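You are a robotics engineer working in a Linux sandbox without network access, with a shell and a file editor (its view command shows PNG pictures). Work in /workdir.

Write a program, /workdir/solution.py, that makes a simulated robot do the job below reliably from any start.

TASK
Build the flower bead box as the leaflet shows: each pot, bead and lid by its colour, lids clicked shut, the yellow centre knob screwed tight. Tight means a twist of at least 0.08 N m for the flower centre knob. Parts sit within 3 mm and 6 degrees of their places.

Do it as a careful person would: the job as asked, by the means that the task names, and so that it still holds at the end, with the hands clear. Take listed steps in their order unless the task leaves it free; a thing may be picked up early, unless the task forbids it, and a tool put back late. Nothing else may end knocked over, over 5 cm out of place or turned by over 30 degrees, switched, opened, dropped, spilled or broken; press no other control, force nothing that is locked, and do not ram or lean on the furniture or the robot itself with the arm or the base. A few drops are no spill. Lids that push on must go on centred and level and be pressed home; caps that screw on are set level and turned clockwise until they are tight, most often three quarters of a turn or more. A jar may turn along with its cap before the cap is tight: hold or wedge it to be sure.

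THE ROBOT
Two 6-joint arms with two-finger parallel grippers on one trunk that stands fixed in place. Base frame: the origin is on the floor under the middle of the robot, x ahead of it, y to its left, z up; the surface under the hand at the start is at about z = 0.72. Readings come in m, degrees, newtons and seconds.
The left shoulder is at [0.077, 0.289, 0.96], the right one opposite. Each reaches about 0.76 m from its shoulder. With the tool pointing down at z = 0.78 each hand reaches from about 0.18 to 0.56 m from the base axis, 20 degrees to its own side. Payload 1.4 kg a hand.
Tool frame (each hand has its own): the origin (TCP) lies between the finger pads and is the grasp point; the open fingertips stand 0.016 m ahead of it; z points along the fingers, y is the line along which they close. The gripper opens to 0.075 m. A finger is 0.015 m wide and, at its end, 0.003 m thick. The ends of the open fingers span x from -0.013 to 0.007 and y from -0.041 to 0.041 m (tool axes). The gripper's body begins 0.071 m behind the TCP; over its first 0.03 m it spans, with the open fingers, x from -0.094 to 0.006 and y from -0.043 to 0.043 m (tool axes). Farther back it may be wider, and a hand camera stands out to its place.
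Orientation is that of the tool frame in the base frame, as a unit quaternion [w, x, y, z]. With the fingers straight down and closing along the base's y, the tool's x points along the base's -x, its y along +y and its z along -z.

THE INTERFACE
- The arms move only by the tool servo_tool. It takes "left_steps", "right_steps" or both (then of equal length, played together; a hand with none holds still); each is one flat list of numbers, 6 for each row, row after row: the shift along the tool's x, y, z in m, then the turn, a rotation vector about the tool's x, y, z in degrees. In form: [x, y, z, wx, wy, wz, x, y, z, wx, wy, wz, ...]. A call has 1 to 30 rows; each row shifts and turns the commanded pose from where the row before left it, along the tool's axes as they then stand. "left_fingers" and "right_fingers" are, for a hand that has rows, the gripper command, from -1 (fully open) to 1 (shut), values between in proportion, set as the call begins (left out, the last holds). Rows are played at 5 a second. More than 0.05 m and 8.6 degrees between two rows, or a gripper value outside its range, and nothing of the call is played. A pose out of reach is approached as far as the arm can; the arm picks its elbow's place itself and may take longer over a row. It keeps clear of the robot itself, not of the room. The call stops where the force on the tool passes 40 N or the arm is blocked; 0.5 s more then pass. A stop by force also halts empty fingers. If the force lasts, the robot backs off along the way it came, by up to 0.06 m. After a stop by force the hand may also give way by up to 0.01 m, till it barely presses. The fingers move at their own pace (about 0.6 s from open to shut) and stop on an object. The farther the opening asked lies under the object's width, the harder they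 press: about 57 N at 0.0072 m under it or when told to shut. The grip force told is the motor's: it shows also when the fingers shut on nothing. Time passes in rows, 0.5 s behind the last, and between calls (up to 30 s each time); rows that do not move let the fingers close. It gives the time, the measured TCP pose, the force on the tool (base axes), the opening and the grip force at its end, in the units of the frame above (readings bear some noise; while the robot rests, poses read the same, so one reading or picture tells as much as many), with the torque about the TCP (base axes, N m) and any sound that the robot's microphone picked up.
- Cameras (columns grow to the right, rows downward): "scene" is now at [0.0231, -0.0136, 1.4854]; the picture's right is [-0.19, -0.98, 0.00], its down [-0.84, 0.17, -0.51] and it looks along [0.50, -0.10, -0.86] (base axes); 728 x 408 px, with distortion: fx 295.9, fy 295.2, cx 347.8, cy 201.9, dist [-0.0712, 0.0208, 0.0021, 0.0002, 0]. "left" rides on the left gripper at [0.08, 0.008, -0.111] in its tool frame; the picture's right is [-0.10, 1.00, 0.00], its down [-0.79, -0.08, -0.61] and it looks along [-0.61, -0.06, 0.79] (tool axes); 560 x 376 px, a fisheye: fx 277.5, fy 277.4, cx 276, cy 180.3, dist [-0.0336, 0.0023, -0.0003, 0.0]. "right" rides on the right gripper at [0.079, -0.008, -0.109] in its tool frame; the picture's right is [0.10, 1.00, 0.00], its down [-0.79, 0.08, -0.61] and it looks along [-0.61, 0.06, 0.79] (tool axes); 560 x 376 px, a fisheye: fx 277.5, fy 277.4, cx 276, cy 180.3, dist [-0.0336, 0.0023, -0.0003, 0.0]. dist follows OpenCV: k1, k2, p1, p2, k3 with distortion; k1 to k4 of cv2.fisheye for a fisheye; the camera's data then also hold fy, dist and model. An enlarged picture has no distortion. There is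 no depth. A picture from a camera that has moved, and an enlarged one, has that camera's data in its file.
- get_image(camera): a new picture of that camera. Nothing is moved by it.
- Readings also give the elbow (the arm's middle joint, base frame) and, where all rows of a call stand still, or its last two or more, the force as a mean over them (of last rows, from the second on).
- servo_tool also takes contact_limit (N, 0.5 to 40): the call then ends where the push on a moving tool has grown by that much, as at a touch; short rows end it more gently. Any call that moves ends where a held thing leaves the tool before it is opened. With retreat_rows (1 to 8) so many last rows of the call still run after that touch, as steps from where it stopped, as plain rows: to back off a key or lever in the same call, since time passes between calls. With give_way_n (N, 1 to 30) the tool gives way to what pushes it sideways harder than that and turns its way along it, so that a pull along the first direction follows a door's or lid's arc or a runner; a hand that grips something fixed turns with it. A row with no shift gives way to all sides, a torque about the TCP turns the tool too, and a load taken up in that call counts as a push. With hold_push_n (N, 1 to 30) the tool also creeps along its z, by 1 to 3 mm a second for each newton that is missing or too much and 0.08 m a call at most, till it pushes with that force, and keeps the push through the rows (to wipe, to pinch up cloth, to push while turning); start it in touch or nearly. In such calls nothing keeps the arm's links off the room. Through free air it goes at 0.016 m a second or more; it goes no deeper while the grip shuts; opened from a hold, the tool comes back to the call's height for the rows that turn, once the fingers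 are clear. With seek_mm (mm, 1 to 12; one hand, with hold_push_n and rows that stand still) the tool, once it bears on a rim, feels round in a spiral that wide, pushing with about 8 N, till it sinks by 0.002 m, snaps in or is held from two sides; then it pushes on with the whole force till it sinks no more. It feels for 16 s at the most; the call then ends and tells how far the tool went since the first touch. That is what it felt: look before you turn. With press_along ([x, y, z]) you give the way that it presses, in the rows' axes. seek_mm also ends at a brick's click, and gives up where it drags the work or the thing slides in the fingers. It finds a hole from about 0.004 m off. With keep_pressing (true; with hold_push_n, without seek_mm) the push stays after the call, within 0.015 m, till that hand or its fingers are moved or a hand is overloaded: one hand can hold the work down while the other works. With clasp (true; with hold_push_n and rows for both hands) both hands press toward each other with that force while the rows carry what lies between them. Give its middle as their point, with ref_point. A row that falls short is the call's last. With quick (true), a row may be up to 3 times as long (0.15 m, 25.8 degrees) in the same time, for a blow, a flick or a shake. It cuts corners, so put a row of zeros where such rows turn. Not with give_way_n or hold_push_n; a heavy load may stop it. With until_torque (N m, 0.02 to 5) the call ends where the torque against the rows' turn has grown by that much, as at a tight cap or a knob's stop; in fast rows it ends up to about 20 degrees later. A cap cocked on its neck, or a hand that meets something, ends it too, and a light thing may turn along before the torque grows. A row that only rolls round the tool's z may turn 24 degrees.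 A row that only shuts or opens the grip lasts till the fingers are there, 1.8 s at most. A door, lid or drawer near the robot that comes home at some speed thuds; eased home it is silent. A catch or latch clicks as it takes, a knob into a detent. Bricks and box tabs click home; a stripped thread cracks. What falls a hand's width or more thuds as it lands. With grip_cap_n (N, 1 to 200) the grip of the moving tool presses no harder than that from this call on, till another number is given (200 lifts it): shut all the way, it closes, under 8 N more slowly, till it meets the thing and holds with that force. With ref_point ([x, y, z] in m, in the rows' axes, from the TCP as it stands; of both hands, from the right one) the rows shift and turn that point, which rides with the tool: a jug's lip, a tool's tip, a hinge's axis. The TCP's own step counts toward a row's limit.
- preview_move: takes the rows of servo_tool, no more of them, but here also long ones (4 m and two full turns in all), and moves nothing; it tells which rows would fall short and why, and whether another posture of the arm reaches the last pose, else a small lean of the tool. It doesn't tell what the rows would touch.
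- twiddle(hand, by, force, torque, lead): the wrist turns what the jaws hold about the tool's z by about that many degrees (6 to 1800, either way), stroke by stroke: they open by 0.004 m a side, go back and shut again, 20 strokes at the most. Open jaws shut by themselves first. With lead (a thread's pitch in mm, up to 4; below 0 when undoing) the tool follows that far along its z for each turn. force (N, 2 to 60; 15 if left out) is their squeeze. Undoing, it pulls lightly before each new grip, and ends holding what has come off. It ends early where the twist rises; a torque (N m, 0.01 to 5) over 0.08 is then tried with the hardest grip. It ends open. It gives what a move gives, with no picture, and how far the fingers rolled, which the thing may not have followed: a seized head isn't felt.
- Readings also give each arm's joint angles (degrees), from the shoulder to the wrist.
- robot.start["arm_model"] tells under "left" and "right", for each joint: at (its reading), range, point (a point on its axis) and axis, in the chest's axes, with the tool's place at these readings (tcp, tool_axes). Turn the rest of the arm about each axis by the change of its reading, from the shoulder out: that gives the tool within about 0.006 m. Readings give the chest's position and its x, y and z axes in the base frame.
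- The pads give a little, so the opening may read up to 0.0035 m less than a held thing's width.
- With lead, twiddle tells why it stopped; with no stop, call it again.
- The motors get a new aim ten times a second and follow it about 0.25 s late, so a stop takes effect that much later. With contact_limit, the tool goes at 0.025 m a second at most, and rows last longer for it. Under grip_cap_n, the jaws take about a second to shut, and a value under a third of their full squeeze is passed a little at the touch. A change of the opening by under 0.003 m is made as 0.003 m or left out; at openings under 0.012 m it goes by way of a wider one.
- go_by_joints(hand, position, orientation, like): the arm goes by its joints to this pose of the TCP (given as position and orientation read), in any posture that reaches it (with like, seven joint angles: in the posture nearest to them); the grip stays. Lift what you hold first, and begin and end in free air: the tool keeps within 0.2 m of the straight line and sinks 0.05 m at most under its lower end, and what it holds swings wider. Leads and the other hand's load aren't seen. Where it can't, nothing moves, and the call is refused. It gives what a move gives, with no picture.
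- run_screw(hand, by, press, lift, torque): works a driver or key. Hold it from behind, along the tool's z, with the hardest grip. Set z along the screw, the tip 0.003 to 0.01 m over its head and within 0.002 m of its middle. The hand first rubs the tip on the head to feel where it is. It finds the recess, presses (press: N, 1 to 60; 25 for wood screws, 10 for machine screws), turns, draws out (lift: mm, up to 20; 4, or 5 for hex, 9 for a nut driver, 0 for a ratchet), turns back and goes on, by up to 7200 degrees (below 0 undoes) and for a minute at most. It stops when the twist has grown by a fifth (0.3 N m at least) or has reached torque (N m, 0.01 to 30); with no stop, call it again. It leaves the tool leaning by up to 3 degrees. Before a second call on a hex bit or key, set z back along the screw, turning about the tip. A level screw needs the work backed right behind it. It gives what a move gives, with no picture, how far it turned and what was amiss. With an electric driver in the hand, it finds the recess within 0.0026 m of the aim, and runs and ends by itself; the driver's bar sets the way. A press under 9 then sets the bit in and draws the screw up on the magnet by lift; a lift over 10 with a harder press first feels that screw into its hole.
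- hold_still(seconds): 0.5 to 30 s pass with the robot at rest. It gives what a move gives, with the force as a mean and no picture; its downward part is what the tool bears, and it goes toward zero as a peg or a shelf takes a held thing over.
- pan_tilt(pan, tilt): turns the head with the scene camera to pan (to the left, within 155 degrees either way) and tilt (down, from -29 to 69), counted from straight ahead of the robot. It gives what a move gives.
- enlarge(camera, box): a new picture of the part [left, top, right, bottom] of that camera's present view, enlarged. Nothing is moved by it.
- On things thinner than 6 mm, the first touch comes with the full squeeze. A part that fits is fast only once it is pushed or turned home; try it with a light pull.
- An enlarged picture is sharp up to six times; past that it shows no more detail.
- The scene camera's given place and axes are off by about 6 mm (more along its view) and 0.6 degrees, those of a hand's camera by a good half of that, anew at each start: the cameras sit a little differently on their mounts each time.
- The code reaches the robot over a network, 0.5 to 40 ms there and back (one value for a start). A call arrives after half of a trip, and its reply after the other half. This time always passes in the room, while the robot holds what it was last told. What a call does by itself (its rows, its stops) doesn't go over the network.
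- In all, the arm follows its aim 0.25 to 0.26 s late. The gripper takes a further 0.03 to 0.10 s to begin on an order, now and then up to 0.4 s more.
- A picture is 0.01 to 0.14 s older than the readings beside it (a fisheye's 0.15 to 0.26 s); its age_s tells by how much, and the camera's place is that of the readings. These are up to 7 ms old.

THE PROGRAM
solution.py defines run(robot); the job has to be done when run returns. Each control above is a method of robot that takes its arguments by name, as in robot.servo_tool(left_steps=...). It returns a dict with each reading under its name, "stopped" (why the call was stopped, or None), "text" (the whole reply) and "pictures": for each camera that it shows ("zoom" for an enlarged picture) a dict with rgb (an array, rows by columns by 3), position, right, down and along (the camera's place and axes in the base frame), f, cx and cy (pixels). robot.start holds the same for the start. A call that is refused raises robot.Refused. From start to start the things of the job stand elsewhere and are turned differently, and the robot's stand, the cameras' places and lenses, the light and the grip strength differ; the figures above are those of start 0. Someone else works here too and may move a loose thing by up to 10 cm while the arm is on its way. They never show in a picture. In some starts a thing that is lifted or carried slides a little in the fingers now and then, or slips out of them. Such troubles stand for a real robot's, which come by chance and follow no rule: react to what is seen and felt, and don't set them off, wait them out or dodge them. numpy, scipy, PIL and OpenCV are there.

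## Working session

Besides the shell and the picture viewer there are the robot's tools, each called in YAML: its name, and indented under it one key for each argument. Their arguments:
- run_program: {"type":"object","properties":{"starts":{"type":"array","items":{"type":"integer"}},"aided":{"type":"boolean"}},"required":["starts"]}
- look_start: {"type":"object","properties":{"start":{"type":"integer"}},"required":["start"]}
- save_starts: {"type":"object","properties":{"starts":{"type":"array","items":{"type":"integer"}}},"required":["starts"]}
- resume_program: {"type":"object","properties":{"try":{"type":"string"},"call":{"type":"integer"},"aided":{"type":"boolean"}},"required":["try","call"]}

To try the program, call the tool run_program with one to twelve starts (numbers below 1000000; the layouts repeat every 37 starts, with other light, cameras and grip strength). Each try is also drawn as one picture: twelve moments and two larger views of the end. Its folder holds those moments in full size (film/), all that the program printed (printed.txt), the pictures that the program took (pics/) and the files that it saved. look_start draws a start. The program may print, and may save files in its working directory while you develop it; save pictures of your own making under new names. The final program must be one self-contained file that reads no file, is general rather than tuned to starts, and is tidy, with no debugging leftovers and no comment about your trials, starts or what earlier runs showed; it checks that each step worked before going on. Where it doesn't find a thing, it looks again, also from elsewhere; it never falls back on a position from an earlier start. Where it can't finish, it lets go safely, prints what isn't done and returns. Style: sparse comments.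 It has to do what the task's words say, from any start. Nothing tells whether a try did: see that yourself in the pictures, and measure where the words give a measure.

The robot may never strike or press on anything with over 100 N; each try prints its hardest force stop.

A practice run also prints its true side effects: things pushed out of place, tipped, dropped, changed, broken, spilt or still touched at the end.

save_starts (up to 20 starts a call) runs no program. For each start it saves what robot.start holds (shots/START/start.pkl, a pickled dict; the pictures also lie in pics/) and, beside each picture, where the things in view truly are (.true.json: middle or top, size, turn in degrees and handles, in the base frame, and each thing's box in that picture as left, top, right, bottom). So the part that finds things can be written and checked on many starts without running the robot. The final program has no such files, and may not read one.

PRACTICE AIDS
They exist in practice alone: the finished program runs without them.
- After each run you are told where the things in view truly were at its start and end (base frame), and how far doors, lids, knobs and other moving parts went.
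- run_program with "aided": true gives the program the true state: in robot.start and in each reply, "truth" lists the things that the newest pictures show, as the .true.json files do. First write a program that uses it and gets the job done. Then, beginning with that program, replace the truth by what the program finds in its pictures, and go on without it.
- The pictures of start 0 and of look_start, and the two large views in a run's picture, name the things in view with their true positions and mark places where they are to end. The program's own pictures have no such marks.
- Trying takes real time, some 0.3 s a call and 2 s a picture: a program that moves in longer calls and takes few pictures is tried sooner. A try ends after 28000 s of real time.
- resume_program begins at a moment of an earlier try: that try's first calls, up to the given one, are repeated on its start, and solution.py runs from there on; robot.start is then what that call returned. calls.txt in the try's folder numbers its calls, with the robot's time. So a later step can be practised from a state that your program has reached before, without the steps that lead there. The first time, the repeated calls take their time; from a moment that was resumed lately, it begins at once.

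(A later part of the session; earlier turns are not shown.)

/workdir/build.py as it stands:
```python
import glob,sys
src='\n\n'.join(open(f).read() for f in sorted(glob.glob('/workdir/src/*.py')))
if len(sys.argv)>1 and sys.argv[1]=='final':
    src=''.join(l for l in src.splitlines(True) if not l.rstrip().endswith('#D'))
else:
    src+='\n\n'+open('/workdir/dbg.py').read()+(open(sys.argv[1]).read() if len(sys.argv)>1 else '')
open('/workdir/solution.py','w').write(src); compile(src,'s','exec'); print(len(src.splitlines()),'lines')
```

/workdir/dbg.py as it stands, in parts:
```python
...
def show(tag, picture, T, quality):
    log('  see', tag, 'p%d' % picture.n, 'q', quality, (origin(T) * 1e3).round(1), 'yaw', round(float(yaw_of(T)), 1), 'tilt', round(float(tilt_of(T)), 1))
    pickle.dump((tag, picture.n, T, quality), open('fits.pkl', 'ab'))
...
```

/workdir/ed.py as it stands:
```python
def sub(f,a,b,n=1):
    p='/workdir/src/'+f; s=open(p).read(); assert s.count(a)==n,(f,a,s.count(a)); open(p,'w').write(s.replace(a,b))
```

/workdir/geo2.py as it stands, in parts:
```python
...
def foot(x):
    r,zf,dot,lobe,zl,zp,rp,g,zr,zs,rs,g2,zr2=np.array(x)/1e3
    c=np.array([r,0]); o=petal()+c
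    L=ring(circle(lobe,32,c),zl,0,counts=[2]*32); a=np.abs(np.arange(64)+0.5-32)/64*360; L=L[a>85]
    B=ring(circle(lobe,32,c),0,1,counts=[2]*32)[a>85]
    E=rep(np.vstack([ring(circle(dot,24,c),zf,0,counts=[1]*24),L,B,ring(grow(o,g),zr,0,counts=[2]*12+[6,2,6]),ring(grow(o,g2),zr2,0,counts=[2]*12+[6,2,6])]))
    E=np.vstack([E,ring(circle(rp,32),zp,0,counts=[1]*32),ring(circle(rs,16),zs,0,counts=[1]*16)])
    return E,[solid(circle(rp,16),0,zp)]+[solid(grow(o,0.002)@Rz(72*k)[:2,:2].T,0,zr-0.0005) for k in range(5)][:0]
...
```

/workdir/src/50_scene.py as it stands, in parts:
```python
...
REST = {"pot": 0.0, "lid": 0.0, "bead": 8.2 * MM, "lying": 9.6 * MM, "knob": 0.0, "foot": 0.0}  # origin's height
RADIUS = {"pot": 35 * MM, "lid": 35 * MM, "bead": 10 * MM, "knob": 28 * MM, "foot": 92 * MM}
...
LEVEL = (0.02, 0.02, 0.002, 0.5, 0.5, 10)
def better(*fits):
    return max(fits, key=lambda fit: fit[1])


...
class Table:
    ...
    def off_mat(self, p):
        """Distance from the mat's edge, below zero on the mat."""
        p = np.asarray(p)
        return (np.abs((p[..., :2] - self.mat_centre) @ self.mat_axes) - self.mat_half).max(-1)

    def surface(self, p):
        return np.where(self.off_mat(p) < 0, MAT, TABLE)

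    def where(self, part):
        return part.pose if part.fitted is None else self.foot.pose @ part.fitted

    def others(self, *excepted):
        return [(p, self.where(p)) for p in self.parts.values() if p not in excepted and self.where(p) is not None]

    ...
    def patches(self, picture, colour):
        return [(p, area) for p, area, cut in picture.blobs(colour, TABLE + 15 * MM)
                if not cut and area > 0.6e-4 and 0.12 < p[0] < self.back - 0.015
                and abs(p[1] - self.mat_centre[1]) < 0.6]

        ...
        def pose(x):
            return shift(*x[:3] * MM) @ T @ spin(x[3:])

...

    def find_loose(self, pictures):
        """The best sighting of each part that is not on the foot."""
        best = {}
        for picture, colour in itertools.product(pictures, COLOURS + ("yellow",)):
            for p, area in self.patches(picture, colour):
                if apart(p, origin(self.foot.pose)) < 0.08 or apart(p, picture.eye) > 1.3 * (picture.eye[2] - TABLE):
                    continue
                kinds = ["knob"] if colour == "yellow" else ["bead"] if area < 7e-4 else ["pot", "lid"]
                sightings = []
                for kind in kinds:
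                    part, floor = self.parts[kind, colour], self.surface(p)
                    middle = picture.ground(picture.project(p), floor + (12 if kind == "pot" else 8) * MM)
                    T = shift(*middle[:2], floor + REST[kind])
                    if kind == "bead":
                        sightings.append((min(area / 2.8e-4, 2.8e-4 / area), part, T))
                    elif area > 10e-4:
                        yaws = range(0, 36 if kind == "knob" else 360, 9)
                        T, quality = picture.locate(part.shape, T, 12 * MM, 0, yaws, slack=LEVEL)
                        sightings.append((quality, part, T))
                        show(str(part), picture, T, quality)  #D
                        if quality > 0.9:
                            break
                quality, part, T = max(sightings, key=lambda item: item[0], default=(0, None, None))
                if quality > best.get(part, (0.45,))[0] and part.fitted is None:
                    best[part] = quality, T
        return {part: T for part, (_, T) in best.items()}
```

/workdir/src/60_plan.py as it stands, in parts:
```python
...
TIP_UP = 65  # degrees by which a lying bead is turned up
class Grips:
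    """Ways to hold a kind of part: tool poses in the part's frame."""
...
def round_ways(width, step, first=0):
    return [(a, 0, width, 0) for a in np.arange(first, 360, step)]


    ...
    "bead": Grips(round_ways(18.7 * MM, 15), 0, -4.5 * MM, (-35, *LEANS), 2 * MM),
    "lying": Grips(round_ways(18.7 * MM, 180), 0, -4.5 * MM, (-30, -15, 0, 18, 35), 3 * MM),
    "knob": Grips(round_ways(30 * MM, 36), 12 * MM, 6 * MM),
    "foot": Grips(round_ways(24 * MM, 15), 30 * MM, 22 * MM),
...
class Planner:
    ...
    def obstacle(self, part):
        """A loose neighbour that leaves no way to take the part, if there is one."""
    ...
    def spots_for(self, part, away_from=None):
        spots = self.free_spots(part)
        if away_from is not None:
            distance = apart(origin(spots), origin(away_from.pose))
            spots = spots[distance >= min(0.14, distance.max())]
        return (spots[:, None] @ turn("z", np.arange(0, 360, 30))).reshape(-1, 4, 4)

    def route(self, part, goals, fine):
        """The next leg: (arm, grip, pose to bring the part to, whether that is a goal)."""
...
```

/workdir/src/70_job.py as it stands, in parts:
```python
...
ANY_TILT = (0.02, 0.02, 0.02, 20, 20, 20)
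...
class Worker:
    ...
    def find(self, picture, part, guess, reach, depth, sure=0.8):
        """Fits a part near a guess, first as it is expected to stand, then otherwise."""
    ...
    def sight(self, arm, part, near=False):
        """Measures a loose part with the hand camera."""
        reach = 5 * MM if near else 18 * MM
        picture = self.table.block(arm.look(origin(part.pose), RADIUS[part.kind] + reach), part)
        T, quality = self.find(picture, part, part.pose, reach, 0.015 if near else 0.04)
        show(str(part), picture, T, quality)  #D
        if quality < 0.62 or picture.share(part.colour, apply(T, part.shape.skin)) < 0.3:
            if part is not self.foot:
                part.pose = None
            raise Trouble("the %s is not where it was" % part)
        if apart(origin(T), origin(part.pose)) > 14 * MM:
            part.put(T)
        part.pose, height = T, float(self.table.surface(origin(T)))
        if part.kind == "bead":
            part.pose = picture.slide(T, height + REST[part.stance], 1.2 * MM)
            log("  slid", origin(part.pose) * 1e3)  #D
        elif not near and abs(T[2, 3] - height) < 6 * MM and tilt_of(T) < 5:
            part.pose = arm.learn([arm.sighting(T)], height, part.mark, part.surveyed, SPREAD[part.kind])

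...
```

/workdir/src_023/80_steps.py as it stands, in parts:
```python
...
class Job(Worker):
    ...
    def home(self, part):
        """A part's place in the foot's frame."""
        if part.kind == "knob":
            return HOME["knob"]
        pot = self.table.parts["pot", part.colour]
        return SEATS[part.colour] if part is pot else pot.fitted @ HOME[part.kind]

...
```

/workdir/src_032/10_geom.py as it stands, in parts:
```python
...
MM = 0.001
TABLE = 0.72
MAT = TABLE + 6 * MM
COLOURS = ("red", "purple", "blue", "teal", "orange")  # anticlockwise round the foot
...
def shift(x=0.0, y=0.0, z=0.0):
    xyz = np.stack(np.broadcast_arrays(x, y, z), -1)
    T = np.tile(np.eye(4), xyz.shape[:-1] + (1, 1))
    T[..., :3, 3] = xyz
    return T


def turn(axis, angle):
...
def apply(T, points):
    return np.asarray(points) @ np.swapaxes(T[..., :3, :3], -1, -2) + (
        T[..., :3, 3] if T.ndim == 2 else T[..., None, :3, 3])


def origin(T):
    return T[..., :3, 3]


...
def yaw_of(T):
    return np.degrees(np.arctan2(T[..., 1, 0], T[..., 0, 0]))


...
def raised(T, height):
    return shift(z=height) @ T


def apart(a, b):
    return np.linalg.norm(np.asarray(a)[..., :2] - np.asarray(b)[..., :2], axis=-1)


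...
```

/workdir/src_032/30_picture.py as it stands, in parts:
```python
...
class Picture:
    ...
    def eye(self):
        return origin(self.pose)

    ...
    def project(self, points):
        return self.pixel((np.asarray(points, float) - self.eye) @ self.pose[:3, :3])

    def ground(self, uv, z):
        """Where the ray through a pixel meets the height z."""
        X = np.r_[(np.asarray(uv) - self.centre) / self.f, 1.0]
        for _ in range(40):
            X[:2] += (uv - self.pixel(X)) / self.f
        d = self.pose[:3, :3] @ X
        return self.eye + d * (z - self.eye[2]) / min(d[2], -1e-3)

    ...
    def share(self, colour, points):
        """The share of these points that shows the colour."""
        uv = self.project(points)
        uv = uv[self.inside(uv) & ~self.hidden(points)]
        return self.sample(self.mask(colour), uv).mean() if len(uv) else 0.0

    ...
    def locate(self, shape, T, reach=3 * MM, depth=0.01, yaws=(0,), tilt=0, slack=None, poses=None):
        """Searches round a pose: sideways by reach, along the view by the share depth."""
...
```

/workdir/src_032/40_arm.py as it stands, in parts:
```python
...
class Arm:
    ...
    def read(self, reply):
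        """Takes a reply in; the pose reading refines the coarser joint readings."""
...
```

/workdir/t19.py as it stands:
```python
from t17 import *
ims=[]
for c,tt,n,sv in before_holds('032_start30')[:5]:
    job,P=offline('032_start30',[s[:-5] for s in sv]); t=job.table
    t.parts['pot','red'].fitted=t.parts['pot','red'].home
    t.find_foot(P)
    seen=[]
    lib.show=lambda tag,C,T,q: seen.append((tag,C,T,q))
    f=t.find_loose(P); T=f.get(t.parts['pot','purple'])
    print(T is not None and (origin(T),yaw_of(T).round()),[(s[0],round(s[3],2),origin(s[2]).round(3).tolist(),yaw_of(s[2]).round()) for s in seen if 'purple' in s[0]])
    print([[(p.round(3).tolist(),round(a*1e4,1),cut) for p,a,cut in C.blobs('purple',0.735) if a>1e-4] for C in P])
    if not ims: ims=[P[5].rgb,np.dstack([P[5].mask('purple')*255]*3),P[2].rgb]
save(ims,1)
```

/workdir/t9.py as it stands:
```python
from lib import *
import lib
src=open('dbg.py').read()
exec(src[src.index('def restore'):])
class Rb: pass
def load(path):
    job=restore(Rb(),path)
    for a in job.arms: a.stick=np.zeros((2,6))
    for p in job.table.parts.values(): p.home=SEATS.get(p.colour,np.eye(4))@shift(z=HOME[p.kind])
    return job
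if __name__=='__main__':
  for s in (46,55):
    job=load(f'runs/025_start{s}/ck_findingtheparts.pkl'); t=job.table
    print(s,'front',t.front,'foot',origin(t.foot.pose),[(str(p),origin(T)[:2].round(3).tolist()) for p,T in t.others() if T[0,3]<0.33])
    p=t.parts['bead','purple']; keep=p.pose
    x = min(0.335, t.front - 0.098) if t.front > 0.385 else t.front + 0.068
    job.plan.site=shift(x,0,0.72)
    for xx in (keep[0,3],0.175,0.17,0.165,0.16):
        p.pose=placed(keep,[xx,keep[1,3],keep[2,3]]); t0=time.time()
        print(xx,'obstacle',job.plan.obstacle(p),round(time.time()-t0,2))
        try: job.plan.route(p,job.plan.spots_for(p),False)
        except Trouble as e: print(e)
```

```bash
cd /workdir && python3 - <<'EOF'
from ed import sub
sub('50_scene.py','''        return np.where(self.off_mat(p) < 0, MAT, TABLE)
''','''        return np.where(self.off_mat(p) < 4 * MM, MAT, TABLE)  # nothing on the table has its middle that near the mat
''')
s=open('src/50_scene.py').read()
i=s.index('    def find_loose')
s=s[:i]+'''    def readings(self, picture, colour, p, area):
        """What a patch of colour may be: (score, part, pose)."""
        for kind in ["knob"] if colour == "yellow" else ["bead"] if area < 7e-4 else ["pot", "lid"]:
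            part, floor = self.parts[kind, colour], self.surface(p)
            middle = picture.ground(picture.project(p), floor + (12 if kind == "pot" else 8) * MM)
            T, quality = shift(*middle[:2], floor + REST[kind]), 0.0
            if kind == "bead":
                quality = min(area / 2.8e-4, 2.8e-4 / area)
            elif area > 10e-4 and part.fitted is None:
                yaws = range(0, 36 if kind == "knob" else 360, 9)
                T, quality = picture.locate(part.shape, T, 12 * MM, 0, yaws, slack=LEVEL)
                show(str(part), picture, T, quality)  #D
            if quality > 0.45 and part.fitted is None:
                yield quality + 0.15 * (kind == "pot"), part, T  # a lid's outline fits a pot's rim as well
            if quality > 0.9:
                break

    def find_loose(self, pictures):
        """The best sighting of each part that is not on the foot."""
        readings, found = [], {}
        for picture, colour in itertools.product(pictures, COLOURS + ("yellow",)):
            for p, area in self.patches(picture, colour):
                if apart(p, origin(self.foot.pose)) > 0.08 and apart(p, picture.eye) < 1.3 * (picture.eye[2] - TABLE):
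                    readings += self.readings(picture, colour, p, area)
        for _, part, T in sorted(readings, key=lambda item: -item[0]):
            if all(apart(origin(T), origin(found[other])) > 0.025 for other in found if other.colour == part.colour):
                found.setdefault(part, T)
        return found
'''
open('src/50_scene.py','w').write(s)
sub('70_job.py','''        T, quality = self.find(picture, part, part.pose, reach, 0.015 if near else 0.04)
        show(str(part), picture, T, quality)  #D
        if quality < 0.62 or picture.share(part.colour, apply(T, part.shape.skin)) < 0.3:
''','''        T, quality = self.find(picture, part, part.pose, reach, 0.015 if near else 0.04)
        if quality < 0.75 and part.kind in ("pot", "lid") and not near:
            turned = picture.locate(part.shape, part.pose, 25 * MM, 0.04, range(0, 360, 9), slack=ANY_TILT)
            T, quality = better((T, quality), (turned[0], turned[1] - 0.1))
        show(str(part), picture, T, quality)  #D
        plain = quality > 0.8 and part.kind != "bead"  # glare may wash out a flat part's colour
        if quality < 0.62 or not plain and picture.share(part.colour, apply(T, part.shape.skin)) < 0.3:
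''')
sub('70_job.py','''        part.pose, height = T, float(self.table.surface(origin(T)))
''','''        part.pose, height = T, float(self.table.surface(origin(T) if np.isnan(part.surveyed[0]) else part.surveyed))
''')
sub('60_plan.py','''    "lying": Grips(round_ways(18.7 * MM, 180), 0, -4.5 * MM, (-30, -15, 0, 18, 35), 3 * MM),
''','''    "lying": Grips(round_ways(18.7 * MM, 180) + [(a, 0, 16.5 * MM, 8) for a in (-90, 90)], 0, -4.5 * MM,
                   (-30, -15, 0, 18, 35), 3 * MM),
''')
EOF
grep -n "surveyed" src/*.py | grep -v learn; python3 t16.py; python3 t19.py | grep -v '^\[\['
```

```text
src/40_arm.py:154:        self.sightings += [(*sighting, height, mark, surveyed, spread) for sighting in sightings]
src/40_arm.py:155:        q, X, height, marks, surveyed, spread = (np.array(column) for column in zip(*self.sightings))
src/40_arm.py:166:            anchor = np.nan_to_num(same @ xy - surveyed) / (3 * MM) * np.sqrt(same.diagonal())[:, None]
src/50_scene.py:20:        self.surveyed = None  # its place in the scene camera, until it is touched
src/50_scene.py:37:    def put(self, pose, surveyed=False):
src/50_scene.py:39:        self.surveyed = origin(pose)[:2] if surveyed else np.full(2, np.nan)
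src/70_job.py:103:        part.pose, height = T, float(self.table.surface(origin(T) if np.isnan(part.surveyed[0]) else part.surveyed))
0.3972143489645312 0.7389232423378636 [0.5681 0.0659] [[ 0.9999 -0.0112]
 [ 0.0112  0.9999]]
[ 0.2979 -0.0013  0.72  ]
red lid [ 0.4314 -0.1611  0.7263] -0.031644816445949575
purple lid [ 0.4485 -0.2434  0.726 ] -0.04786357212667071
teal lid [ 0.5363 -0.0874  0.7257] -0.13738010514237795
orange bead [ 0.4607 -0.0888  0.7342] -0.06171404290633423
blue lid [ 0.5371 -0.1724  0.7259] -0.13719626885378375
purple bead [0.3952 0.2699 0.7342] -0.0003204698118344784
orange lid [ 0.533  -0.2675  0.7262] -0.11204140411043251
yellow knob [ 0.4626 -0.3502  0.7261] -0.030145474238223113
blue bead [0.3578 0.1305 0.7282] 0.038667693801442554
teal bead [ 0.331  -0.1651  0.7282] 0.0687890253519611
[np.float64(0.0784000000000252), np.float64(14.796399749244658)]
(array([0.5779, 0.3302, 0.7256]), np.float64(40.0)) [('purple pot', np.float64(0.49), [0.487, -0.295, 0.726], np.float64(-18.0)), ('purple lid', np.float64(0.93), [0.498, -0.302, 0.726], np.float64(-19.0)), ('purple pot', np.float64(0.49), [0.49, -0.295, 0.726], np.float64(35.0)), ('purple lid', np.float64(0.95), [0.497, -0.302, 0.726], np.float64(-19.0)), ('purple pot', np.float64(0.84), [0.578, 0.33, 0.726], np.float64(40.0)), ('purple lid', np.float64(0.91), [0.59, 0.337, 0.726], np.float64(40.0))]
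(array([0.5779, 0.3302, 0.7256]), np.float64(40.0)) [('purple pot', np.float64(0.51), [0.489, -0.297, 0.726], np.float64(-2.0)), ('purple lid', np.float64(0.95), [0.498, -0.302, 0.726], np.float64(-18.0)), ('purple pot', np.float64(0.47), [0.487, -0.294, 0.726], np.float64(-20.0)), ('purple lid', np.float64(0.95), [0.497, -0.302, 0.726], np.float64(-18.0)), ('purple pot', np.float64(0.86), [0.578, 0.33, 0.726], np.float64(40.0)), ('purple lid', np.float64(0.89), [0.59, 0.337, 0.726], np.float64(40.0))]
(array([0.5779, 0.3302, 0.7256]), np.float64(39.0)) [('purple pot', np.float64(0.47), [0.49, -0.295, 0.726], np.float64(34.0)), ('purple lid', np.float64(0.96), [0.498, -0.302, 0.726], np.float64(-18.0)), ('purple pot', np.float64(0.49), [0.487, -0.294, 0.726], np.float64(-20.0)), ('purple lid', np.float64(0.93), [0.497, -0.302, 0.726], np.float64(-18.0)), ('purple pot', np.float64(0.85), [0.578, 0.33, 0.726], np.float64(39.0)), ('purple lid', np.float64(0.87), [0.59, 0.337, 0.726], np.float64(40.0))]
(array([0.578 , 0.3302, 0.7256]), np.float64(40.0)) [('purple pot', np.float64(0.49), [0.49, -0.294, 0.726], np.float64(35.0)), ('purple lid', np.float64(0.95), [0.498, -0.302, 0.726], np.float64(-18.0)), ('purple pot', np.float64(0.46), [0.488, -0.297, 0.726], np.float64(2.0)), ('purple lid', np.float64(0.96), [0.497, -0.302, 0.726], np.float64(-19.0)), ('purple pot', np.float64(0.83), [0.578, 0.33, 0.726], np.float64(40.0)), ('purple lid', np.float64(0.86), [0.59, 0.337, 0.726], np.float64(40.0))]
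(array([0.5779, 0.3301, 0.7256]), np.float64(39.0)) [('purple pot', np.float64(0.52), [0.484, -0.296, 0.726], np.float64(-173.0)), ('purple lid', np.float64(0.97), [0.498, -0.302, 0.726], np.float64(-19.0)), ('purple pot', np.float64(0.51), [0.486, -0.294, 0.726], np.float64(-12.0)), ('purple lid', np.float64(0.95), [0.497, -0.302, 0.726], np.float64(-18.0)), ('purple pot', np.float64(0.86), [0.578, 0.33, 0.726], np.float64(39.0)), ('purple lid', np.float64(0.85), [0.59, 0.337, 0.726], np.float64(40.0))]
```

```bash
cd /workdir && nproc && cat > t22.py <<'EOF'
import os; os.environ['OMP_NUM_THREADS']=os.environ['OPENBLAS_NUM_THREADS']='1'
from t9 import *
import multiprocessing as mp
lib.log=lambda *a:None
ORDER=['thefoot']+['the%s%s'%(c,k) for k in('pot','bead','lid') for c in COLOURS]
NEXT=[(k,c) for k in('pot','bead','lid') for c in COLOURS]+[('knob','yellow')]
def one(seed):
    rng=np.random.default_rng(seed)
    runs=sorted(glob.glob('runs/028_*')+glob.glob('runs/030_*')+glob.glob('runs/025_*'))
    run=runs[rng.integers(len(runs))]; i=rng.integers(16); f=f'{run}/ck_{ORDER[i]}.pkl'
    if not os.path.exists(f): return None
    job=load(f); t=job.table; p=t.parts[NEXT[i]]
    if p.pose is None or p.fitted is not None: return None
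    for _ in range(100):
        d=rng.uniform(0.02,0.1); a=rng.uniform(0,2*np.pi); xy=origin(p.pose)[:2]+d*np.array([np.cos(a),np.sin(a)])
        off=t.off_mat(xy); r=RADIUS[p.kind]*(0.72 if p.kind in('pot','lid') else 1)
        if 0<off<r or xy[0]<0.165+r: continue
        if all(apart(xy,origin(T))>r+RADIUS[o.kind]*(0.8 if o.kind in('pot','lid') else 1)+0.002 for o,T in t.others(p)): break
    else: return None
    lying=p.kind=='bead' and rng.random()<0.3
    p.pose=shift(*xy,t.surface(xy)+REST['lying' if lying else p.kind])@turn('z',rng.uniform(0,360))@turn('y',90*lying)
    try:
        ob=job.plan.obstacle(p)
        if ob:
            job.plan.route(ob,job.plan.spots_for(ob,p),False); return 'obstacle',p.stance
        if lying:
            w=raised(job.plan.spots_for(p),0.5*MM); w=np.vstack([w@turn('y',a) for a in(-TIP_UP,TIP_UP)])
        else: w=t.foot.pose@p.home@turn('z',np.arange(0,360,{'bead':15,'knob':12}.get(p.kind,360)))
        arm,g,T,fin=job.plan.route(p,w,not lying)
        return ('direct' if fin else 'two legs'),p.stance
    except Trouble as e:
        print(seed,f,p.stance,e,xy.round(3),'off mat',round(float(t.off_mat(xy))*1e3),'from foot',round(float(apart(xy,origin(t.foot.pose)))*1e3),'yaw',yaw_of(p.frame).round(),flush=True)
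        return 'FAIL',p.stance
if __name__=='__main__':
    with mp.Pool(os.cpu_count()) as pool: R=pool.map(one,range(int(sys.argv[1])),8)
    print(sorted(collections.Counter(r for r in R if r).items()))
EOF
time timeout 560 python3 t22.py 1600
```

```text
2
real	9m20.014s
user	0m0.742s
sys	0m0.073s
```

```bash
cd /workdir && pkill -f t22.py; sed -i 's/    with mp.Pool(os.cpu_count()) as pool: R=pool.map(one,range(int(sys.argv\[1\])),8)/    R=[]\n    for s in range(int(sys.argv[1])):\n        R.append(one(s))\n        if s%200==199: print(s,sorted(collections.Counter(r for r in R if r).items()),flush=True)/' t22.py && cp -r src src_033 && (nohup nice python3 t22.py 3000 > t22.out 2>&1 &) ; python3 build.py drv3.py
```

```text
1855 lines
```

run_program:
  starts: [22,24,30,57,58,60,62,63,64,65,66,68]
  aided: true

```text
start 22: the program ran to its end; ended at 1430 s after 983 calls; force stops 0; side effects: none; picture: runs/033_start22/film.png
truly, at the start (base frame, m): flower box foot middle [0.526, 0.07, 0.751], turned -90.0 degrees; round bead middle [0.264, 0.2, 0.728], turned -55.0 degrees; petal pot middle [0.456, 0.36, 0.738], turned -16.0 degrees; petal pot middle [0.55, 0.392, 0.738], turned 168.0 degrees; round bead middle [0.47, -0.086, 0.734], turned -40.0 degrees; round bead middle [0.347, -0.077, 0.728], turned -142.0 degrees; petal pot middle [0.524, 0.286, 0.738], turned 2.0 degrees; petal pot middle [0.533, 0.206, 0.738], turned -106.0 degrees; round bead middle [0.368, 0.135, 0.728], turned -150.0 degrees; petal pot middle [0.449, 0.439, 0.738], turned -80.0 degrees; round bead middle [0.407, 0.275, 0.734], turned 129.0 degrees; petal lid middle [0.438, -0.152, 0.738], turned -166.0 degrees; petal lid middle [0.535, -0.262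, 0.738], turned -125.0 degrees; petal lid middle [0.539, -0.084, 0.738], turned -100.0 degrees; petal lid middle [0.54, -0.173, 0.738], turned -65.0 degrees; petal lid middle [0.449, -0.238, 0.738], turned -110.0 degrees
truly, at the end (base frame, m): flower box foot middle [0.313, 0.002, 0.745], turned -89.0 degrees; round bead middle [0.367, 0.002, 0.743], turned 23.0 degrees; petal pot middle [0.324, -0.048, 0.743], turned -161.0 degrees; petal pot middle [0.323, 0.052, 0.743], turned -17.0 degrees; round bead middle [0.261, -0.033, 0.743], turned 75.0 degrees; petal pot middle [0.361, 0.002, 0.743], turned -89.0 degrees; petal pot middle [0.265, 0.033, 0.743], turned 54.0 degrees; round bead middle [0.26, 0.036, 0.743], turned -4.0 degrees; petal pot middle [0.265, -0.03, 0.743], turned 127.0 degrees; petal lid middle [0.361, 0.002, 0.761], turned -88.0 degrees; petal lid middle [0.324, -0.048, 0.761], turned -161.0 degrees; petal lid middle [0.265, -0.03, 0.761], turned 127.0 degrees; petal lid middle [0.265, 0.033, 0.761], turned 54.0 degrees; petal lid middle [0.323, 0.052, 0.761], turned -18.0 degrees; flower centre knob middle [0.308, 0.002, 0.769], turned -131.0 degrees
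The box is built.

start 24: the program ran to its end; ended at 1644 s after 1119 calls; force stops 0; side effects: none; picture: runs/033_start24/film.png
truly, at the start (base frame, m): flower box foot middle [0.476, 0.02, 0.751], turned -90.0 degrees; round bead middle [0.392, 0.226, 0.734], turned -150.0 degrees; petal pot middle [0.386, 0.295, 0.738], turned 21.0 degrees; petal pot middle [0.485, 0.346, 0.738], turned -50.0 degrees; round bead middle [0.301, -0.116, 0.728], turned 23.0 degrees; round bead middle [0.385, -0.095, 0.734], turned -90.0 degrees; petal pot middle [0.489, 0.262, 0.738], turned -105.0 degrees; petal pot middle [0.491, 0.176, 0.738], turned 131.0 degrees; round bead middle [0.362, 0.099, 0.734], turned -131.0 degrees; petal pot middle [0.385, 0.412, 0.738], turned -108.0 degrees; round bead middle [0.237, 0.233, 0.728], turned -94.0 degrees; petal lid middle [0.375, -0.214, 0.738], turned -91.0 degrees; petal lid middle [0.485, -0.312, 0.738], turned -125.0 degrees; petal lid middle [0.489, -0.134, 0.738], turned -100.0 degrees; petal lid middle [0.49, -0.223, 0.738], turned -65.0 degrees; petal lid middle [0.399, -0.288, 0.738], turned -110.0 degrees
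truly, at the end (base frame, m): flower box foot middle [0.429, 0.023, 0.751], turned -90.0 degrees; petal pot middle [0.44, -0.028, 0.749], turned -162.0 degrees; petal pot middle [0.44, 0.073, 0.749], turned -18.0 degrees; round bead middle [0.442, -0.034, 0.749], turned -48.0 degrees; round bead middle [0.376, -0.013, 0.749], turned 136.0 degrees; petal pot middle [0.476, 0.023, 0.749], turned -90.0 degrees; petal pot middle [0.381, 0.054, 0.749], turned 54.0 degrees; round bead middle [0.377, 0.057, 0.749], turned -91.0 degrees; petal pot middle [0.381, -0.008, 0.749], turned 126.0 degrees; round bead middle [0.442, 0.078, 0.749], turned 7.0 degrees; petal lid middle [0.476, 0.023, 0.767], turned -90.0 degrees; petal lid middle [0.44, -0.028, 0.767], turned -162.0 degrees; petal lid middle [0.381, -0.008, 0.767], turned 127.0 degrees; petal lid middle [0.381, 0.054, 0.767], turned 53.0 degrees; petal lid middle [0.44, 0.073, 0.767], turned -19.0 degrees; flower centre knob middle [0.423, 0.023, 0.775], turned 167.0 degrees
Trouble with the blue pot: the blue pot is not where it was
Trouble with the teal lid: the teal lid does not go in
The box is built.

start 30: the program ran to its end; ended at 1521 s after 1071 calls; force stops 0; side effects: none; picture: runs/033_start30/film.png
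truly, at the start (base frame, m): flower box foot middle [0.576, 0.02, 0.751], turned -90.0 degrees; round bead middle [0.444, 0.173, 0.728], turned 177.0 degrees; petal pot middle [0.502, 0.315, 0.738], turned -12.0 degrees; petal pot middle [0.585, 0.346, 0.738], turned -50.0 degrees; round bead middle [0.415, -0.105, 0.728], turned -70.0 degrees; round bead middle [0.477, -0.12, 0.734], turned 92.0 degrees; petal pot middle [0.589, 0.262, 0.738], turned -105.0 degrees; petal pot middle [0.589, 0.173, 0.738], turned -70.0 degrees; round bead middle [0.462, 0.103, 0.734], turned 82.0 degrees; petal pot middle [0.539, 0.435, 0.738], turned 129.0 degrees; round bead middle [0.36, 0.181, 0.728], turned -94.0 degrees; petal lid middle [0.499, -0.207, 0.738], turned -75.0 degrees; petal lid middle [0.585, -0.312, 0.738], turned -125.0 degrees; petal lid middle [0.589, -0.134, 0.738], turned -100.0 degrees; petal lid middle [0.59, -0.223, 0.738], turned -65.0 degrees; petal lid middle [0.499, -0.288, 0.738], turned -110.0 degrees
truly, at the end (base frame, m): flower box foot middle [0.344, 0.008, 0.745], turned -160.0 degrees; round bead middle [0.362, -0.043, 0.743], turned 152.0 degrees; petal pot middle [0.3, -0.02, 0.743], turned 128.0 degrees; petal pot middle [0.395, 0.015, 0.743], turned -87.0 degrees; round bead middle [0.296, -0.023, 0.743], turned 148.0 degrees; round bead middle [0.293, 0.046, 0.743], turned -35.0 degrees; petal pot middle [0.36, -0.037, 0.743], turned -160.0 degrees; petal pot middle [0.357, 0.064, 0.743], turned -16.0 degrees; round bead middle [0.359, 0.07, 0.743], turned -39.0 degrees; petal pot middle [0.298, 0.043, 0.743], turned 55.0 degrees; round bead middle [0.4, 0.015, 0.743], turned -93.0 degrees; petal lid middle [0.36, -0.037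, 0.761], turned -160.0 degrees; petal lid middle [0.3, -0.02, 0.761], turned 128.0 degrees; petal lid middle [0.298, 0.043, 0.761], turned 55.0 degrees; petal lid middle [0.357, 0.064, 0.761], turned -17.0 degrees; petal lid middle [0.395, 0.015, 0.761], turned -87.0 degrees
Trouble with the teal lid: the teal lid does not go in
The box is built.

start 57: the program ran to its end; ended at 1346 s after 926 calls; force stops 0; side effects: none; picture: runs/033_start57/film.png
truly, at the start (base frame, m): flower box foot middle [0.526, 0.02, 0.751], turned -90.0 degrees; round bead middle [0.309, 0.185, 0.728], turned -76.0 degrees; petal pot middle [0.451, 0.283, 0.738], turned -90.0 degrees; petal pot middle [0.535, 0.346, 0.738], turned -50.0 degrees; round bead middle [0.367, -0.195, 0.728], turned 137.0 degrees; round bead middle [0.364, -0.128, 0.728], turned -155.0 degrees; petal pot middle [0.539, 0.262, 0.738], turned -105.0 degrees; petal pot middle [0.539, 0.173, 0.738], turned -70.0 degrees; round bead middle [0.396, 0.152, 0.728], turned -111.0 degrees; petal pot middle [0.426, 0.425, 0.738], turned -104.0 degrees; round bead middle [0.344, 0.315, 0.728], turned -27.0 degrees; petal lid middle [0.449, -0.207, 0.738], turned -75.0 degrees; petal lid middle [0.535, -0.312, 0.738], turned -125.0 degrees; petal lid middle [0.539, -0.134, 0.738], turned -100.0 degrees; petal lid middle [0.54, -0.223, 0.738], turned -65.0 degrees; petal lid middle [0.449, -0.288, 0.738], turned -110.0 degrees
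truly, at the end (base frame, m): flower box foot middle [0.312, 0.004, 0.745], turned -91.0 degrees; round bead middle [0.364, 0.003, 0.743], turned -78.0 degrees; petal pot middle [0.322, -0.047, 0.743], turned -162.0 degrees; petal pot middle [0.323, 0.054, 0.743], turned -19.0 degrees; round bead middle [0.323, -0.053, 0.743], turned 67.0 degrees; round bead middle [0.257, -0.03, 0.743], turned 61.0 degrees; petal pot middle [0.359, 0.003, 0.743], turned -91.0 degrees; petal pot middle [0.263, 0.035, 0.743], turned 53.0 degrees; round bead middle [0.258, 0.039, 0.743], turned -180.0 degrees; petal pot middle [0.263, -0.027, 0.743], turned 125.0 degrees; round bead middle [0.324, 0.059, 0.743], turned 46.0 degrees; petal lid middle [0.359, 0.003, 0.761], turned -91.0 degrees; petal lid middle [0.322, -0.047, 0.761], turned -161.0 degrees; petal lid middle [0.263, -0.027, 0.761], turned 126.0 degrees; petal lid middle [0.263, 0.035, 0.761], turned 52.0 degrees; petal lid middle [0.323, 0.054, 0.761], turned -19.0 degrees
The box is built.

start 58: the program ran to its end; ended at 1449 s after 1013 calls; force stops 0; side effects: none; picture: runs/033_start58/film.png
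truly, at the start (base frame, m): flower box foot middle [0.526, -0.08, 0.751], turned -90.0 degrees; round bead middle [0.332, 0.081, 0.728], turned -119.0 degrees; petal pot middle [0.45, 0.203, 0.738], turned -120.0 degrees; petal pot middle [0.535, 0.246, 0.738], turned -50.0 degrees; round bead middle [0.424, -0.233, 0.734], turned -172.0 degrees; round bead middle [0.468, -0.194, 0.734], turned -67.0 degrees; petal pot middle [0.539, 0.162, 0.738], turned -105.0 degrees; petal pot middle [0.539, 0.073, 0.738], turned -70.0 degrees; round bead middle [0.48, 0.042, 0.734], turned 113.0 degrees; petal pot middle [0.446, 0.294, 0.738], turned -20.0 degrees; round bead middle [0.445, 0.135, 0.734], turned -90.0 degrees; petal lid middle [0.437, -0.329, 0.738], turned -5.0 degrees; petal lid middle [0.535, -0.412, 0.738], turned -125.0 degrees; petal lid middle [0.539, -0.234, 0.738], turned -100.0 degrees; petal lid middle [0.54, -0.323, 0.738], turned -65.0 degrees; petal lid middle [0.444, -0.401, 0.738], turned -80.0 degrees
truly, at the end (base frame, m): flower box foot middle [0.309, 0.0, 0.745], turned -91.0 degrees; round bead middle [0.363, -0.001, 0.743], turned -118.0 degrees; petal pot middle [0.319, -0.05, 0.743], turned -162.0 degrees; petal pot middle [0.32, 0.05, 0.743], turned -20.0 degrees; round bead middle [0.321, -0.055, 0.743], turned 116.0 degrees; round bead middle [0.255, -0.033, 0.743], turned 15.0 degrees; petal pot middle [0.357, -0.001, 0.743], turned -92.0 degrees; petal pot middle [0.261, 0.033, 0.743], turned 53.0 degrees; round bead middle [0.256, 0.037, 0.743], turned -44.0 degrees; petal pot middle [0.26, -0.03, 0.743], turned 125.0 degrees; round bead middle [0.323, 0.056, 0.743], turned -26.0 degrees; petal lid middle [0.357, -0.001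, 0.761], turned -92.0 degrees; petal lid middle [0.319, -0.05, 0.761], turned -162.0 degrees; petal lid middle [0.26, -0.03, 0.761], turned 125.0 degrees; petal lid middle [0.261, 0.033, 0.761], turned 53.0 degrees; petal lid middle [0.32, 0.05, 0.761], turned -20.0 degrees
Trouble with the teal bead: the teal bead is not where it was
Trouble with the teal bead: the teal bead is not where it was
The box is built.

start 60: the program ran to its end; ended at 1351 s after 900 calls; force stops 0; side effects: none; picture: runs/033_start60/film.png
truly, at the start (base frame, m): flower box foot middle [0.476, -0.03, 0.751], turned -90.0 degrees; round bead middle [0.413, 0.144, 0.734], turned 148.0 degrees; petal pot middle [0.4, 0.253, 0.738], turned -120.0 degrees; petal pot middle [0.485, 0.296, 0.738], turned -50.0 degrees; round bead middle [0.307, -0.155, 0.728], turned 100.0 degrees; round bead middle [0.319, -0.122, 0.728], turned -73.0 degrees; petal pot middle [0.489, 0.212, 0.738], turned -105.0 degrees; petal pot middle [0.489, 0.123, 0.738], turned -70.0 degrees; round bead middle [0.288, 0.1, 0.728], turned 88.0 degrees; petal pot middle [0.378, 0.375, 0.738], turned 28.0 degrees; round bead middle [0.191, 0.062, 0.728], turned -60.0 degrees; petal lid middle [0.399, -0.257, 0.738], turned -75.0 degrees; petal lid middle [0.485, -0.362, 0.738], turned -125.0 degrees; petal lid middle [0.49, -0.182, 0.738], turned -12.0 degrees; petal lid middle [0.49, -0.273, 0.738], turned -65.0 degrees; petal lid middle [0.399, -0.338, 0.738], turned -110.0 degrees
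truly, at the end (base frame, m): flower box foot middle [0.427, -0.011, 0.751], turned -90.0 degrees; round bead middle [0.481, -0.012, 0.749], turned -64.0 degrees; petal pot middle [0.438, -0.062, 0.749], turned -162.0 degrees; petal pot middle [0.438, 0.039, 0.749], turned -19.0 degrees; round bead middle [0.44, -0.068, 0.749], turned 28.0 degrees; round bead middle [0.374, -0.046, 0.749], turned 170.0 degrees; petal pot middle [0.475, -0.011, 0.749], turned -90.0 degrees; petal pot middle [0.379, 0.02, 0.749], turned 54.0 degrees; round bead middle [0.374, 0.022, 0.749], turned 21.0 degrees; petal pot middle [0.379, -0.042, 0.749], turned 126.0 degrees; round bead middle [0.44, 0.045, 0.749], turned 26.0 degrees; petal lid middle [0.475, -0.011, 0.767], turned -90.0 degrees; petal lid middle [0.438, -0.062, 0.767], turned -162.0 degrees; petal lid middle [0.379, -0.042, 0.767], turned 126.0 degrees; petal lid middle [0.379, 0.02, 0.767], turned 54.0 degrees; petal lid middle [0.438, 0.039, 0.767], turned -19.0 degrees
The box is built.

start 62: the program ran to its end; ended at 1381 s after 953 calls; force stops 0; side effects: none; picture: runs/033_start62/film.png
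truly, at the start (base frame, m): flower box foot middle [0.526, 0.02, 0.751], turned -90.0 degrees; round bead middle [0.314, 0.203, 0.728], turned 80.0 degrees; petal pot middle [0.431, 0.279, 0.738], turned 76.0 degrees; petal pot middle [0.535, 0.346, 0.738], turned -50.0 degrees; round bead middle [0.346, -0.169, 0.728], turned 141.0 degrees; round bead middle [0.37, -0.127, 0.728], turned -81.0 degrees; petal pot middle [0.539, 0.262, 0.738], turned -105.0 degrees; petal pot middle [0.539, 0.173, 0.738], turned -70.0 degrees; round bead middle [0.46, 0.146, 0.734], turned -128.0 degrees; petal pot middle [0.521, 0.428, 0.738], turned 168.0 degrees; round bead middle [0.353, 0.151, 0.728], turned 154.0 degrees; petal lid middle [0.449, -0.207, 0.738], turned -75.0 degrees; petal lid middle [0.547, -0.318, 0.738], turned -56.0 degrees; petal lid middle [0.539, -0.134, 0.738], turned -100.0 degrees; petal lid middle [0.54, -0.223, 0.738], turned -65.0 degrees; petal lid middle [0.428, -0.28, 0.738], turned -174.0 degrees
truly, at the end (base frame, m): flower box foot middle [0.313, -0.009, 0.745], turned -162.0 degrees; round bead middle [0.329, -0.06, 0.743], turned 9.0 degrees; petal pot middle [0.269, -0.034, 0.743], turned 125.0 degrees; petal pot middle [0.364, -0.003, 0.743], turned -90.0 degrees; round bead middle [0.264, -0.038, 0.743], turned -4.0 degrees; round bead middle [0.264, 0.032, 0.743], turned 62.0 degrees; petal pot middle [0.328, -0.054, 0.743], turned -162.0 degrees; petal pot middle [0.328, 0.047, 0.743], turned -19.0 degrees; petal pot middle [0.268, 0.028, 0.743], turned 54.0 degrees; round bead middle [0.37, -0.004, 0.743], turned 156.0 degrees; petal lid middle [0.328, -0.054, 0.761], turned -161.0 degrees; petal lid middle [0.269, -0.034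, 0.761], turned 125.0 degrees; petal lid middle [0.268, 0.028, 0.761], turned 54.0 degrees; petal lid middle [0.328, 0.047, 0.761], turned -19.0 degrees; petal lid middle [0.364, -0.003, 0.761], turned -89.0 degrees; flower centre knob middle [0.312, -0.003, 0.769], turned 47.0 degrees
The box is built.

start 63: the program ran to its end; ended at 1698 s after 1183 calls; force stops 0; side effects: none; picture: runs/033_start63/film.png
truly, at the start (base frame, m): flower box foot middle [0.476, 0.02, 0.751], turned -90.0 degrees; round bead middle [0.356, 0.165, 0.734], turned -36.0 degrees; petal pot middle [0.4, 0.303, 0.738], turned -120.0 degrees; petal pot middle [0.485, 0.346, 0.738], turned -50.0 degrees; round bead middle [0.306, -0.14, 0.728], turned -144.0 degrees; round bead middle [0.363, -0.084, 0.734], turned -21.0 degrees; petal pot middle [0.489, 0.262, 0.738], turned -105.0 degrees; petal pot middle [0.476, 0.155, 0.738], turned 82.0 degrees; round bead middle [0.335, 0.052, 0.729], turned 90.0 degrees; petal pot middle [0.41, 0.437, 0.738], turned -78.0 degrees; round bead middle [0.344, 0.209, 0.729], turned -93.0 degrees; petal lid middle [0.399, -0.207, 0.738], turned -75.0 degrees; petal lid middle [0.498, -0.3, 0.738], turned -110.0 degrees; petal lid middle [0.45, -0.139, 0.738], turned -92.0 degrees; petal lid middle [0.482, -0.216, 0.738], turned -7.0 degrees; petal lid middle [0.375, -0.309, 0.738], turned -94.0 degrees
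truly, at the end (base frame, m): flower box foot middle [0.423, 0.029, 0.751], turned -90.0 degrees; round bead middle [0.477, 0.029, 0.749], turned 23.0 degrees; petal pot middle [0.434, -0.021, 0.749], turned -161.0 degrees; petal pot middle [0.434, 0.08, 0.749], turned -18.0 degrees; round bead middle [0.436, -0.027, 0.749], turned 145.0 degrees; round bead middle [0.369, -0.006, 0.749], turned -166.0 degrees; petal pot middle [0.47, 0.029, 0.749], turned -90.0 degrees; petal pot middle [0.374, 0.061, 0.749], turned 54.0 degrees; round bead middle [0.369, 0.065, 0.749], turned -105.0 degrees; petal pot middle [0.374, -0.002, 0.749], turned 127.0 degrees; petal lid middle [0.47, 0.029, 0.767], turned -89.0 degrees; petal lid middle [0.434, -0.021, 0.767], turned -161.0 degrees; petal lid middle [0.374, -0.002, 0.767], turned 126.0 degrees; petal lid middle [0.374, 0.061, 0.767], turned 55.0 degrees; petal lid middle [0.434, 0.08, 0.767], turned -18.0 degrees; flower centre knob middle [0.417, 0.029, 0.775], turned 87.0 degrees
The box is built.

start 64: the program ran to its end; ended at 1626 s after 1137 calls; force stops 0; side effects: none; picture: runs/033_start64/film.png
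truly, at the start (base frame, m): flower box foot middle [0.476, -0.08, 0.751], turned -90.0 degrees; round bead middle [0.296, 0.09, 0.728], turned 82.0 degrees; petal pot middle [0.4, 0.203, 0.738], turned -120.0 degrees; petal pot middle [0.485, 0.246, 0.738], turned -50.0 degrees; round bead middle [0.39, -0.202, 0.734], turned 10.0 degrees; round bead middle [0.363, -0.161, 0.734], turned 128.0 degrees; petal pot middle [0.489, 0.162, 0.738], turned -105.0 degrees; petal pot middle [0.451, 0.07, 0.738], turned -39.0 degrees; round bead middle [0.335, 0.07, 0.728], turned 175.0 degrees; petal pot middle [0.405, 0.341, 0.738], turned 95.0 degrees; round bead middle [0.359, 0.144, 0.734], turned -65.0 degrees; petal lid middle [0.399, -0.307, 0.738], turned -75.0 degrees; petal lid middle [0.485, -0.412, 0.738], turned -125.0 degrees; petal lid middle [0.489, -0.234, 0.738], turned -100.0 degrees; petal lid middle [0.49, -0.323, 0.738], turned -65.0 degrees; petal lid middle [0.399, -0.388, 0.738], turned -110.0 degrees
truly, at the end (base frame, m): flower box foot middle [0.426, -0.026, 0.751], turned -90.0 degrees; round bead middle [0.479, -0.026, 0.749], turned -102.0 degrees; petal pot middle [0.437, -0.076, 0.749], turned -162.0 degrees; petal pot middle [0.436, 0.024, 0.749], turned -18.0 degrees; round bead middle [0.439, -0.082, 0.749], turned -61.0 degrees; round bead middle [0.373, -0.061, 0.749], turned -15.0 degrees; petal pot middle [0.473, -0.026, 0.749], turned -91.0 degrees; petal pot middle [0.377, 0.005, 0.749], turned 54.0 degrees; round bead middle [0.372, 0.009, 0.749], turned 4.0 degrees; petal pot middle [0.378, -0.057, 0.749], turned 126.0 degrees; round bead middle [0.438, 0.029, 0.749], turned 5.0 degrees; petal lid middle [0.473, -0.026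, 0.767], turned -91.0 degrees; petal lid middle [0.437, -0.076, 0.767], turned -162.0 degrees; petal lid middle [0.378, -0.057, 0.767], turned 126.0 degrees; petal lid middle [0.377, 0.005, 0.767], turned 54.0 degrees; petal lid middle [0.436, 0.024, 0.767], turned -17.0 degrees
The box is built.

start 65: the program ran to its end; ended at 1481 s after 1016 calls; force stops 0; side effects: none; picture: runs/033_start65/film.png
truly, at the start (base frame, m): flower box foot middle [0.526, -0.08, 0.751], turned -90.0 degrees; round bead middle [0.358, 0.069, 0.728], turned -53.0 degrees; petal pot middle [0.45, 0.203, 0.738], turned -120.0 degrees; petal pot middle [0.535, 0.246, 0.738], turned -50.0 degrees; round bead middle [0.375, -0.283, 0.728], turned -29.0 degrees; round bead middle [0.409, -0.173, 0.734], turned -78.0 degrees; petal pot middle [0.537, 0.164, 0.738], turned 113.0 degrees; petal pot middle [0.532, 0.093, 0.738], turned -91.0 degrees; round bead middle [0.394, -0.028, 0.728], turned 98.0 degrees; petal pot middle [0.446, 0.31, 0.738], turned 19.0 degrees; round bead middle [0.371, 0.124, 0.728], turned -165.0 degrees; petal lid middle [0.449, -0.307, 0.738], turned -75.0 degrees; petal lid middle [0.535, -0.412, 0.738], turned -125.0 degrees; petal lid middle [0.539, -0.234, 0.738], turned -100.0 degrees; petal lid middle [0.54, -0.323, 0.738], turned -65.0 degrees; petal lid middle [0.424, -0.394, 0.738], turned -152.0 degrees
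truly, at the end (base frame, m): flower box foot middle [0.314, -0.008, 0.745], turned -19.0 degrees; round bead middle [0.33, 0.042, 0.743], turned 18.0 degrees; petal pot middle [0.365, -0.014, 0.743], turned -91.0 degrees; petal pot middle [0.27, 0.018, 0.743], turned 54.0 degrees; round bead middle [0.371, -0.014, 0.743], turned -27.0 degrees; round bead middle [0.33, -0.07, 0.743], turned -151.0 degrees; petal pot middle [0.329, 0.037, 0.743], turned -19.0 degrees; petal pot middle [0.269, -0.044, 0.743], turned 125.0 degrees; petal pot middle [0.328, -0.064, 0.743], turned -162.0 degrees; round bead middle [0.265, 0.022, 0.743], turned -19.0 degrees; petal lid middle [0.329, 0.037, 0.761], turned -18.0 degrees; petal lid middle [0.365, -0.014, 0.761], turned -90.0 degrees; petal lid middle [0.328, -0.063, 0.761], turned -162.0 degrees; petal lid middle [0.269, -0.044, 0.761], turned 126.0 degrees; petal lid middle [0.27, 0.018, 0.761], turned 54.0 degrees; flower centre knob middle [0.312, -0.013, 0.769], turned -98.0 degrees
Trouble with finding the parts: the foot has moved
The box is built.

start 66: the program ran to its end; ended at 1540 s after 1083 calls; force stops 0; side effects: none; picture: runs/033_start66/film.png
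truly, at the start (base frame, m): flower box foot middle [0.476, -0.03, 0.751], turned -90.0 degrees; round bead middle [0.39, 0.135, 0.734], turned -90.0 degrees; petal pot middle [0.4, 0.253, 0.738], turned -120.0 degrees; petal pot middle [0.485, 0.296, 0.738], turned -50.0 degrees; round bead middle [0.301, -0.224, 0.728], turned 135.0 degrees; round bead middle [0.361, -0.167, 0.734], turned 43.0 degrees; petal pot middle [0.489, 0.212, 0.738], turned -105.0 degrees; petal pot middle [0.48, 0.119, 0.738], turned 113.0 degrees; round bead middle [0.321, 0.108, 0.728], turned 78.0 degrees; petal pot middle [0.376, 0.389, 0.738], turned -163.0 degrees; round bead middle [0.302, 0.152, 0.728], turned 127.0 degrees; petal lid middle [0.399, -0.257, 0.738], turned -75.0 degrees; petal lid middle [0.485, -0.362, 0.738], turned -125.0 degrees; petal lid middle [0.505, -0.166, 0.738], turned 112.0 degrees; petal lid middle [0.49, -0.273, 0.738], turned -65.0 degrees; petal lid middle [0.399, -0.338, 0.738], turned -110.0 degrees
truly, at the end (base frame, m): flower box foot middle [0.426, -0.03, 0.751], turned -90.0 degrees; round bead middle [0.479, -0.031, 0.749], turned -70.0 degrees; petal pot middle [0.436, -0.081, 0.749], turned -162.0 degrees; petal pot middle [0.437, 0.02, 0.749], turned -19.0 degrees; round bead middle [0.438, -0.087, 0.749], turned 61.0 degrees; round bead middle [0.373, -0.065, 0.749], turned -102.0 degrees; petal pot middle [0.473, -0.031, 0.749], turned -90.0 degrees; petal pot middle [0.377, 0.001, 0.749], turned 54.0 degrees; round bead middle [0.373, 0.005, 0.749], turned 26.0 degrees; petal pot middle [0.377, -0.061, 0.749], turned 125.0 degrees; round bead middle [0.438, 0.026, 0.749], turned -147.0 degrees; petal lid middle [0.473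, -0.031, 0.767], turned -90.0 degrees; petal lid middle [0.436, -0.081, 0.767], turned -161.0 degrees; petal lid middle [0.377, -0.061, 0.767], turned 125.0 degrees; petal lid middle [0.377, 0.001, 0.767], turned 53.0 degrees; petal lid middle [0.437, 0.02, 0.767], turned -19.0 degrees
Trouble with the blue lid: the blue lid does not go in
The box is built.

start 68: the program ran to its end; ended at 1350 s after 902 calls; force stops 0; side effects: none; picture: runs/033_start68/film.png
truly, at the start (base frame, m): flower box foot middle [0.576, 0.02, 0.751], turned -90.0 degrees; round bead middle [0.503, 0.185, 0.734], turned 100.0 degrees; petal pot middle [0.483, 0.309, 0.738], turned -96.0 degrees; petal pot middle [0.57, 0.408, 0.738], turned 165.0 degrees; round bead middle [0.505, -0.138, 0.734], turned -34.0 degrees; round bead middle [0.422, -0.106, 0.728], turned -6.0 degrees; petal pot middle [0.582, 0.273, 0.738], turned -86.0 degrees; petal pot middle [0.589, 0.173, 0.738], turned -70.0 degrees; round bead middle [0.414, 0.211, 0.728], turned 21.0 degrees; petal pot middle [0.494, 0.439, 0.738], turned -79.0 degrees; round bead middle [0.495, 0.235, 0.734], turned -90.0 degrees; petal lid middle [0.499, -0.207, 0.738], turned -75.0 degrees; petal lid middle [0.585, -0.312, 0.738], turned -125.0 degrees; petal lid middle [0.589, -0.134, 0.738], turned -100.0 degrees; petal lid middle [0.59, -0.223, 0.738], turned -65.0 degrees; petal lid middle [0.499, -0.288, 0.738], turned -110.0 degrees
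truly, at the end (base frame, m): flower box foot middle [0.338, 0.01, 0.745], turned -91.0 degrees; petal pot middle [0.348, -0.041, 0.743], turned -162.0 degrees; petal pot middle [0.35, 0.06, 0.743], turned -19.0 degrees; round bead middle [0.35, -0.047, 0.743], turned -77.0 degrees; round bead middle [0.285, -0.024, 0.743], turned -135.0 degrees; petal pot middle [0.386, 0.009, 0.743], turned -91.0 degrees; petal pot middle [0.291, 0.042, 0.743], turned 53.0 degrees; round bead middle [0.286, 0.045, 0.743], turned -92.0 degrees; petal pot middle [0.29, -0.02, 0.743], turned 125.0 degrees; petal lid middle [0.386, 0.009, 0.761], turned -91.0 degrees; petal lid middle [0.348, -0.041, 0.761], turned -162.0 degrees; petal lid middle [0.29, -0.02, 0.761], turned 125.0 degrees; petal lid middle [0.291, 0.042, 0.761], turned 53.0 degrees; petal lid middle [0.35, 0.06, 0.761], turned -19.0 degrees; flower centre knob middle [0.333, 0.01, 0.769], turned 155.0 degrees
The box is built.
```

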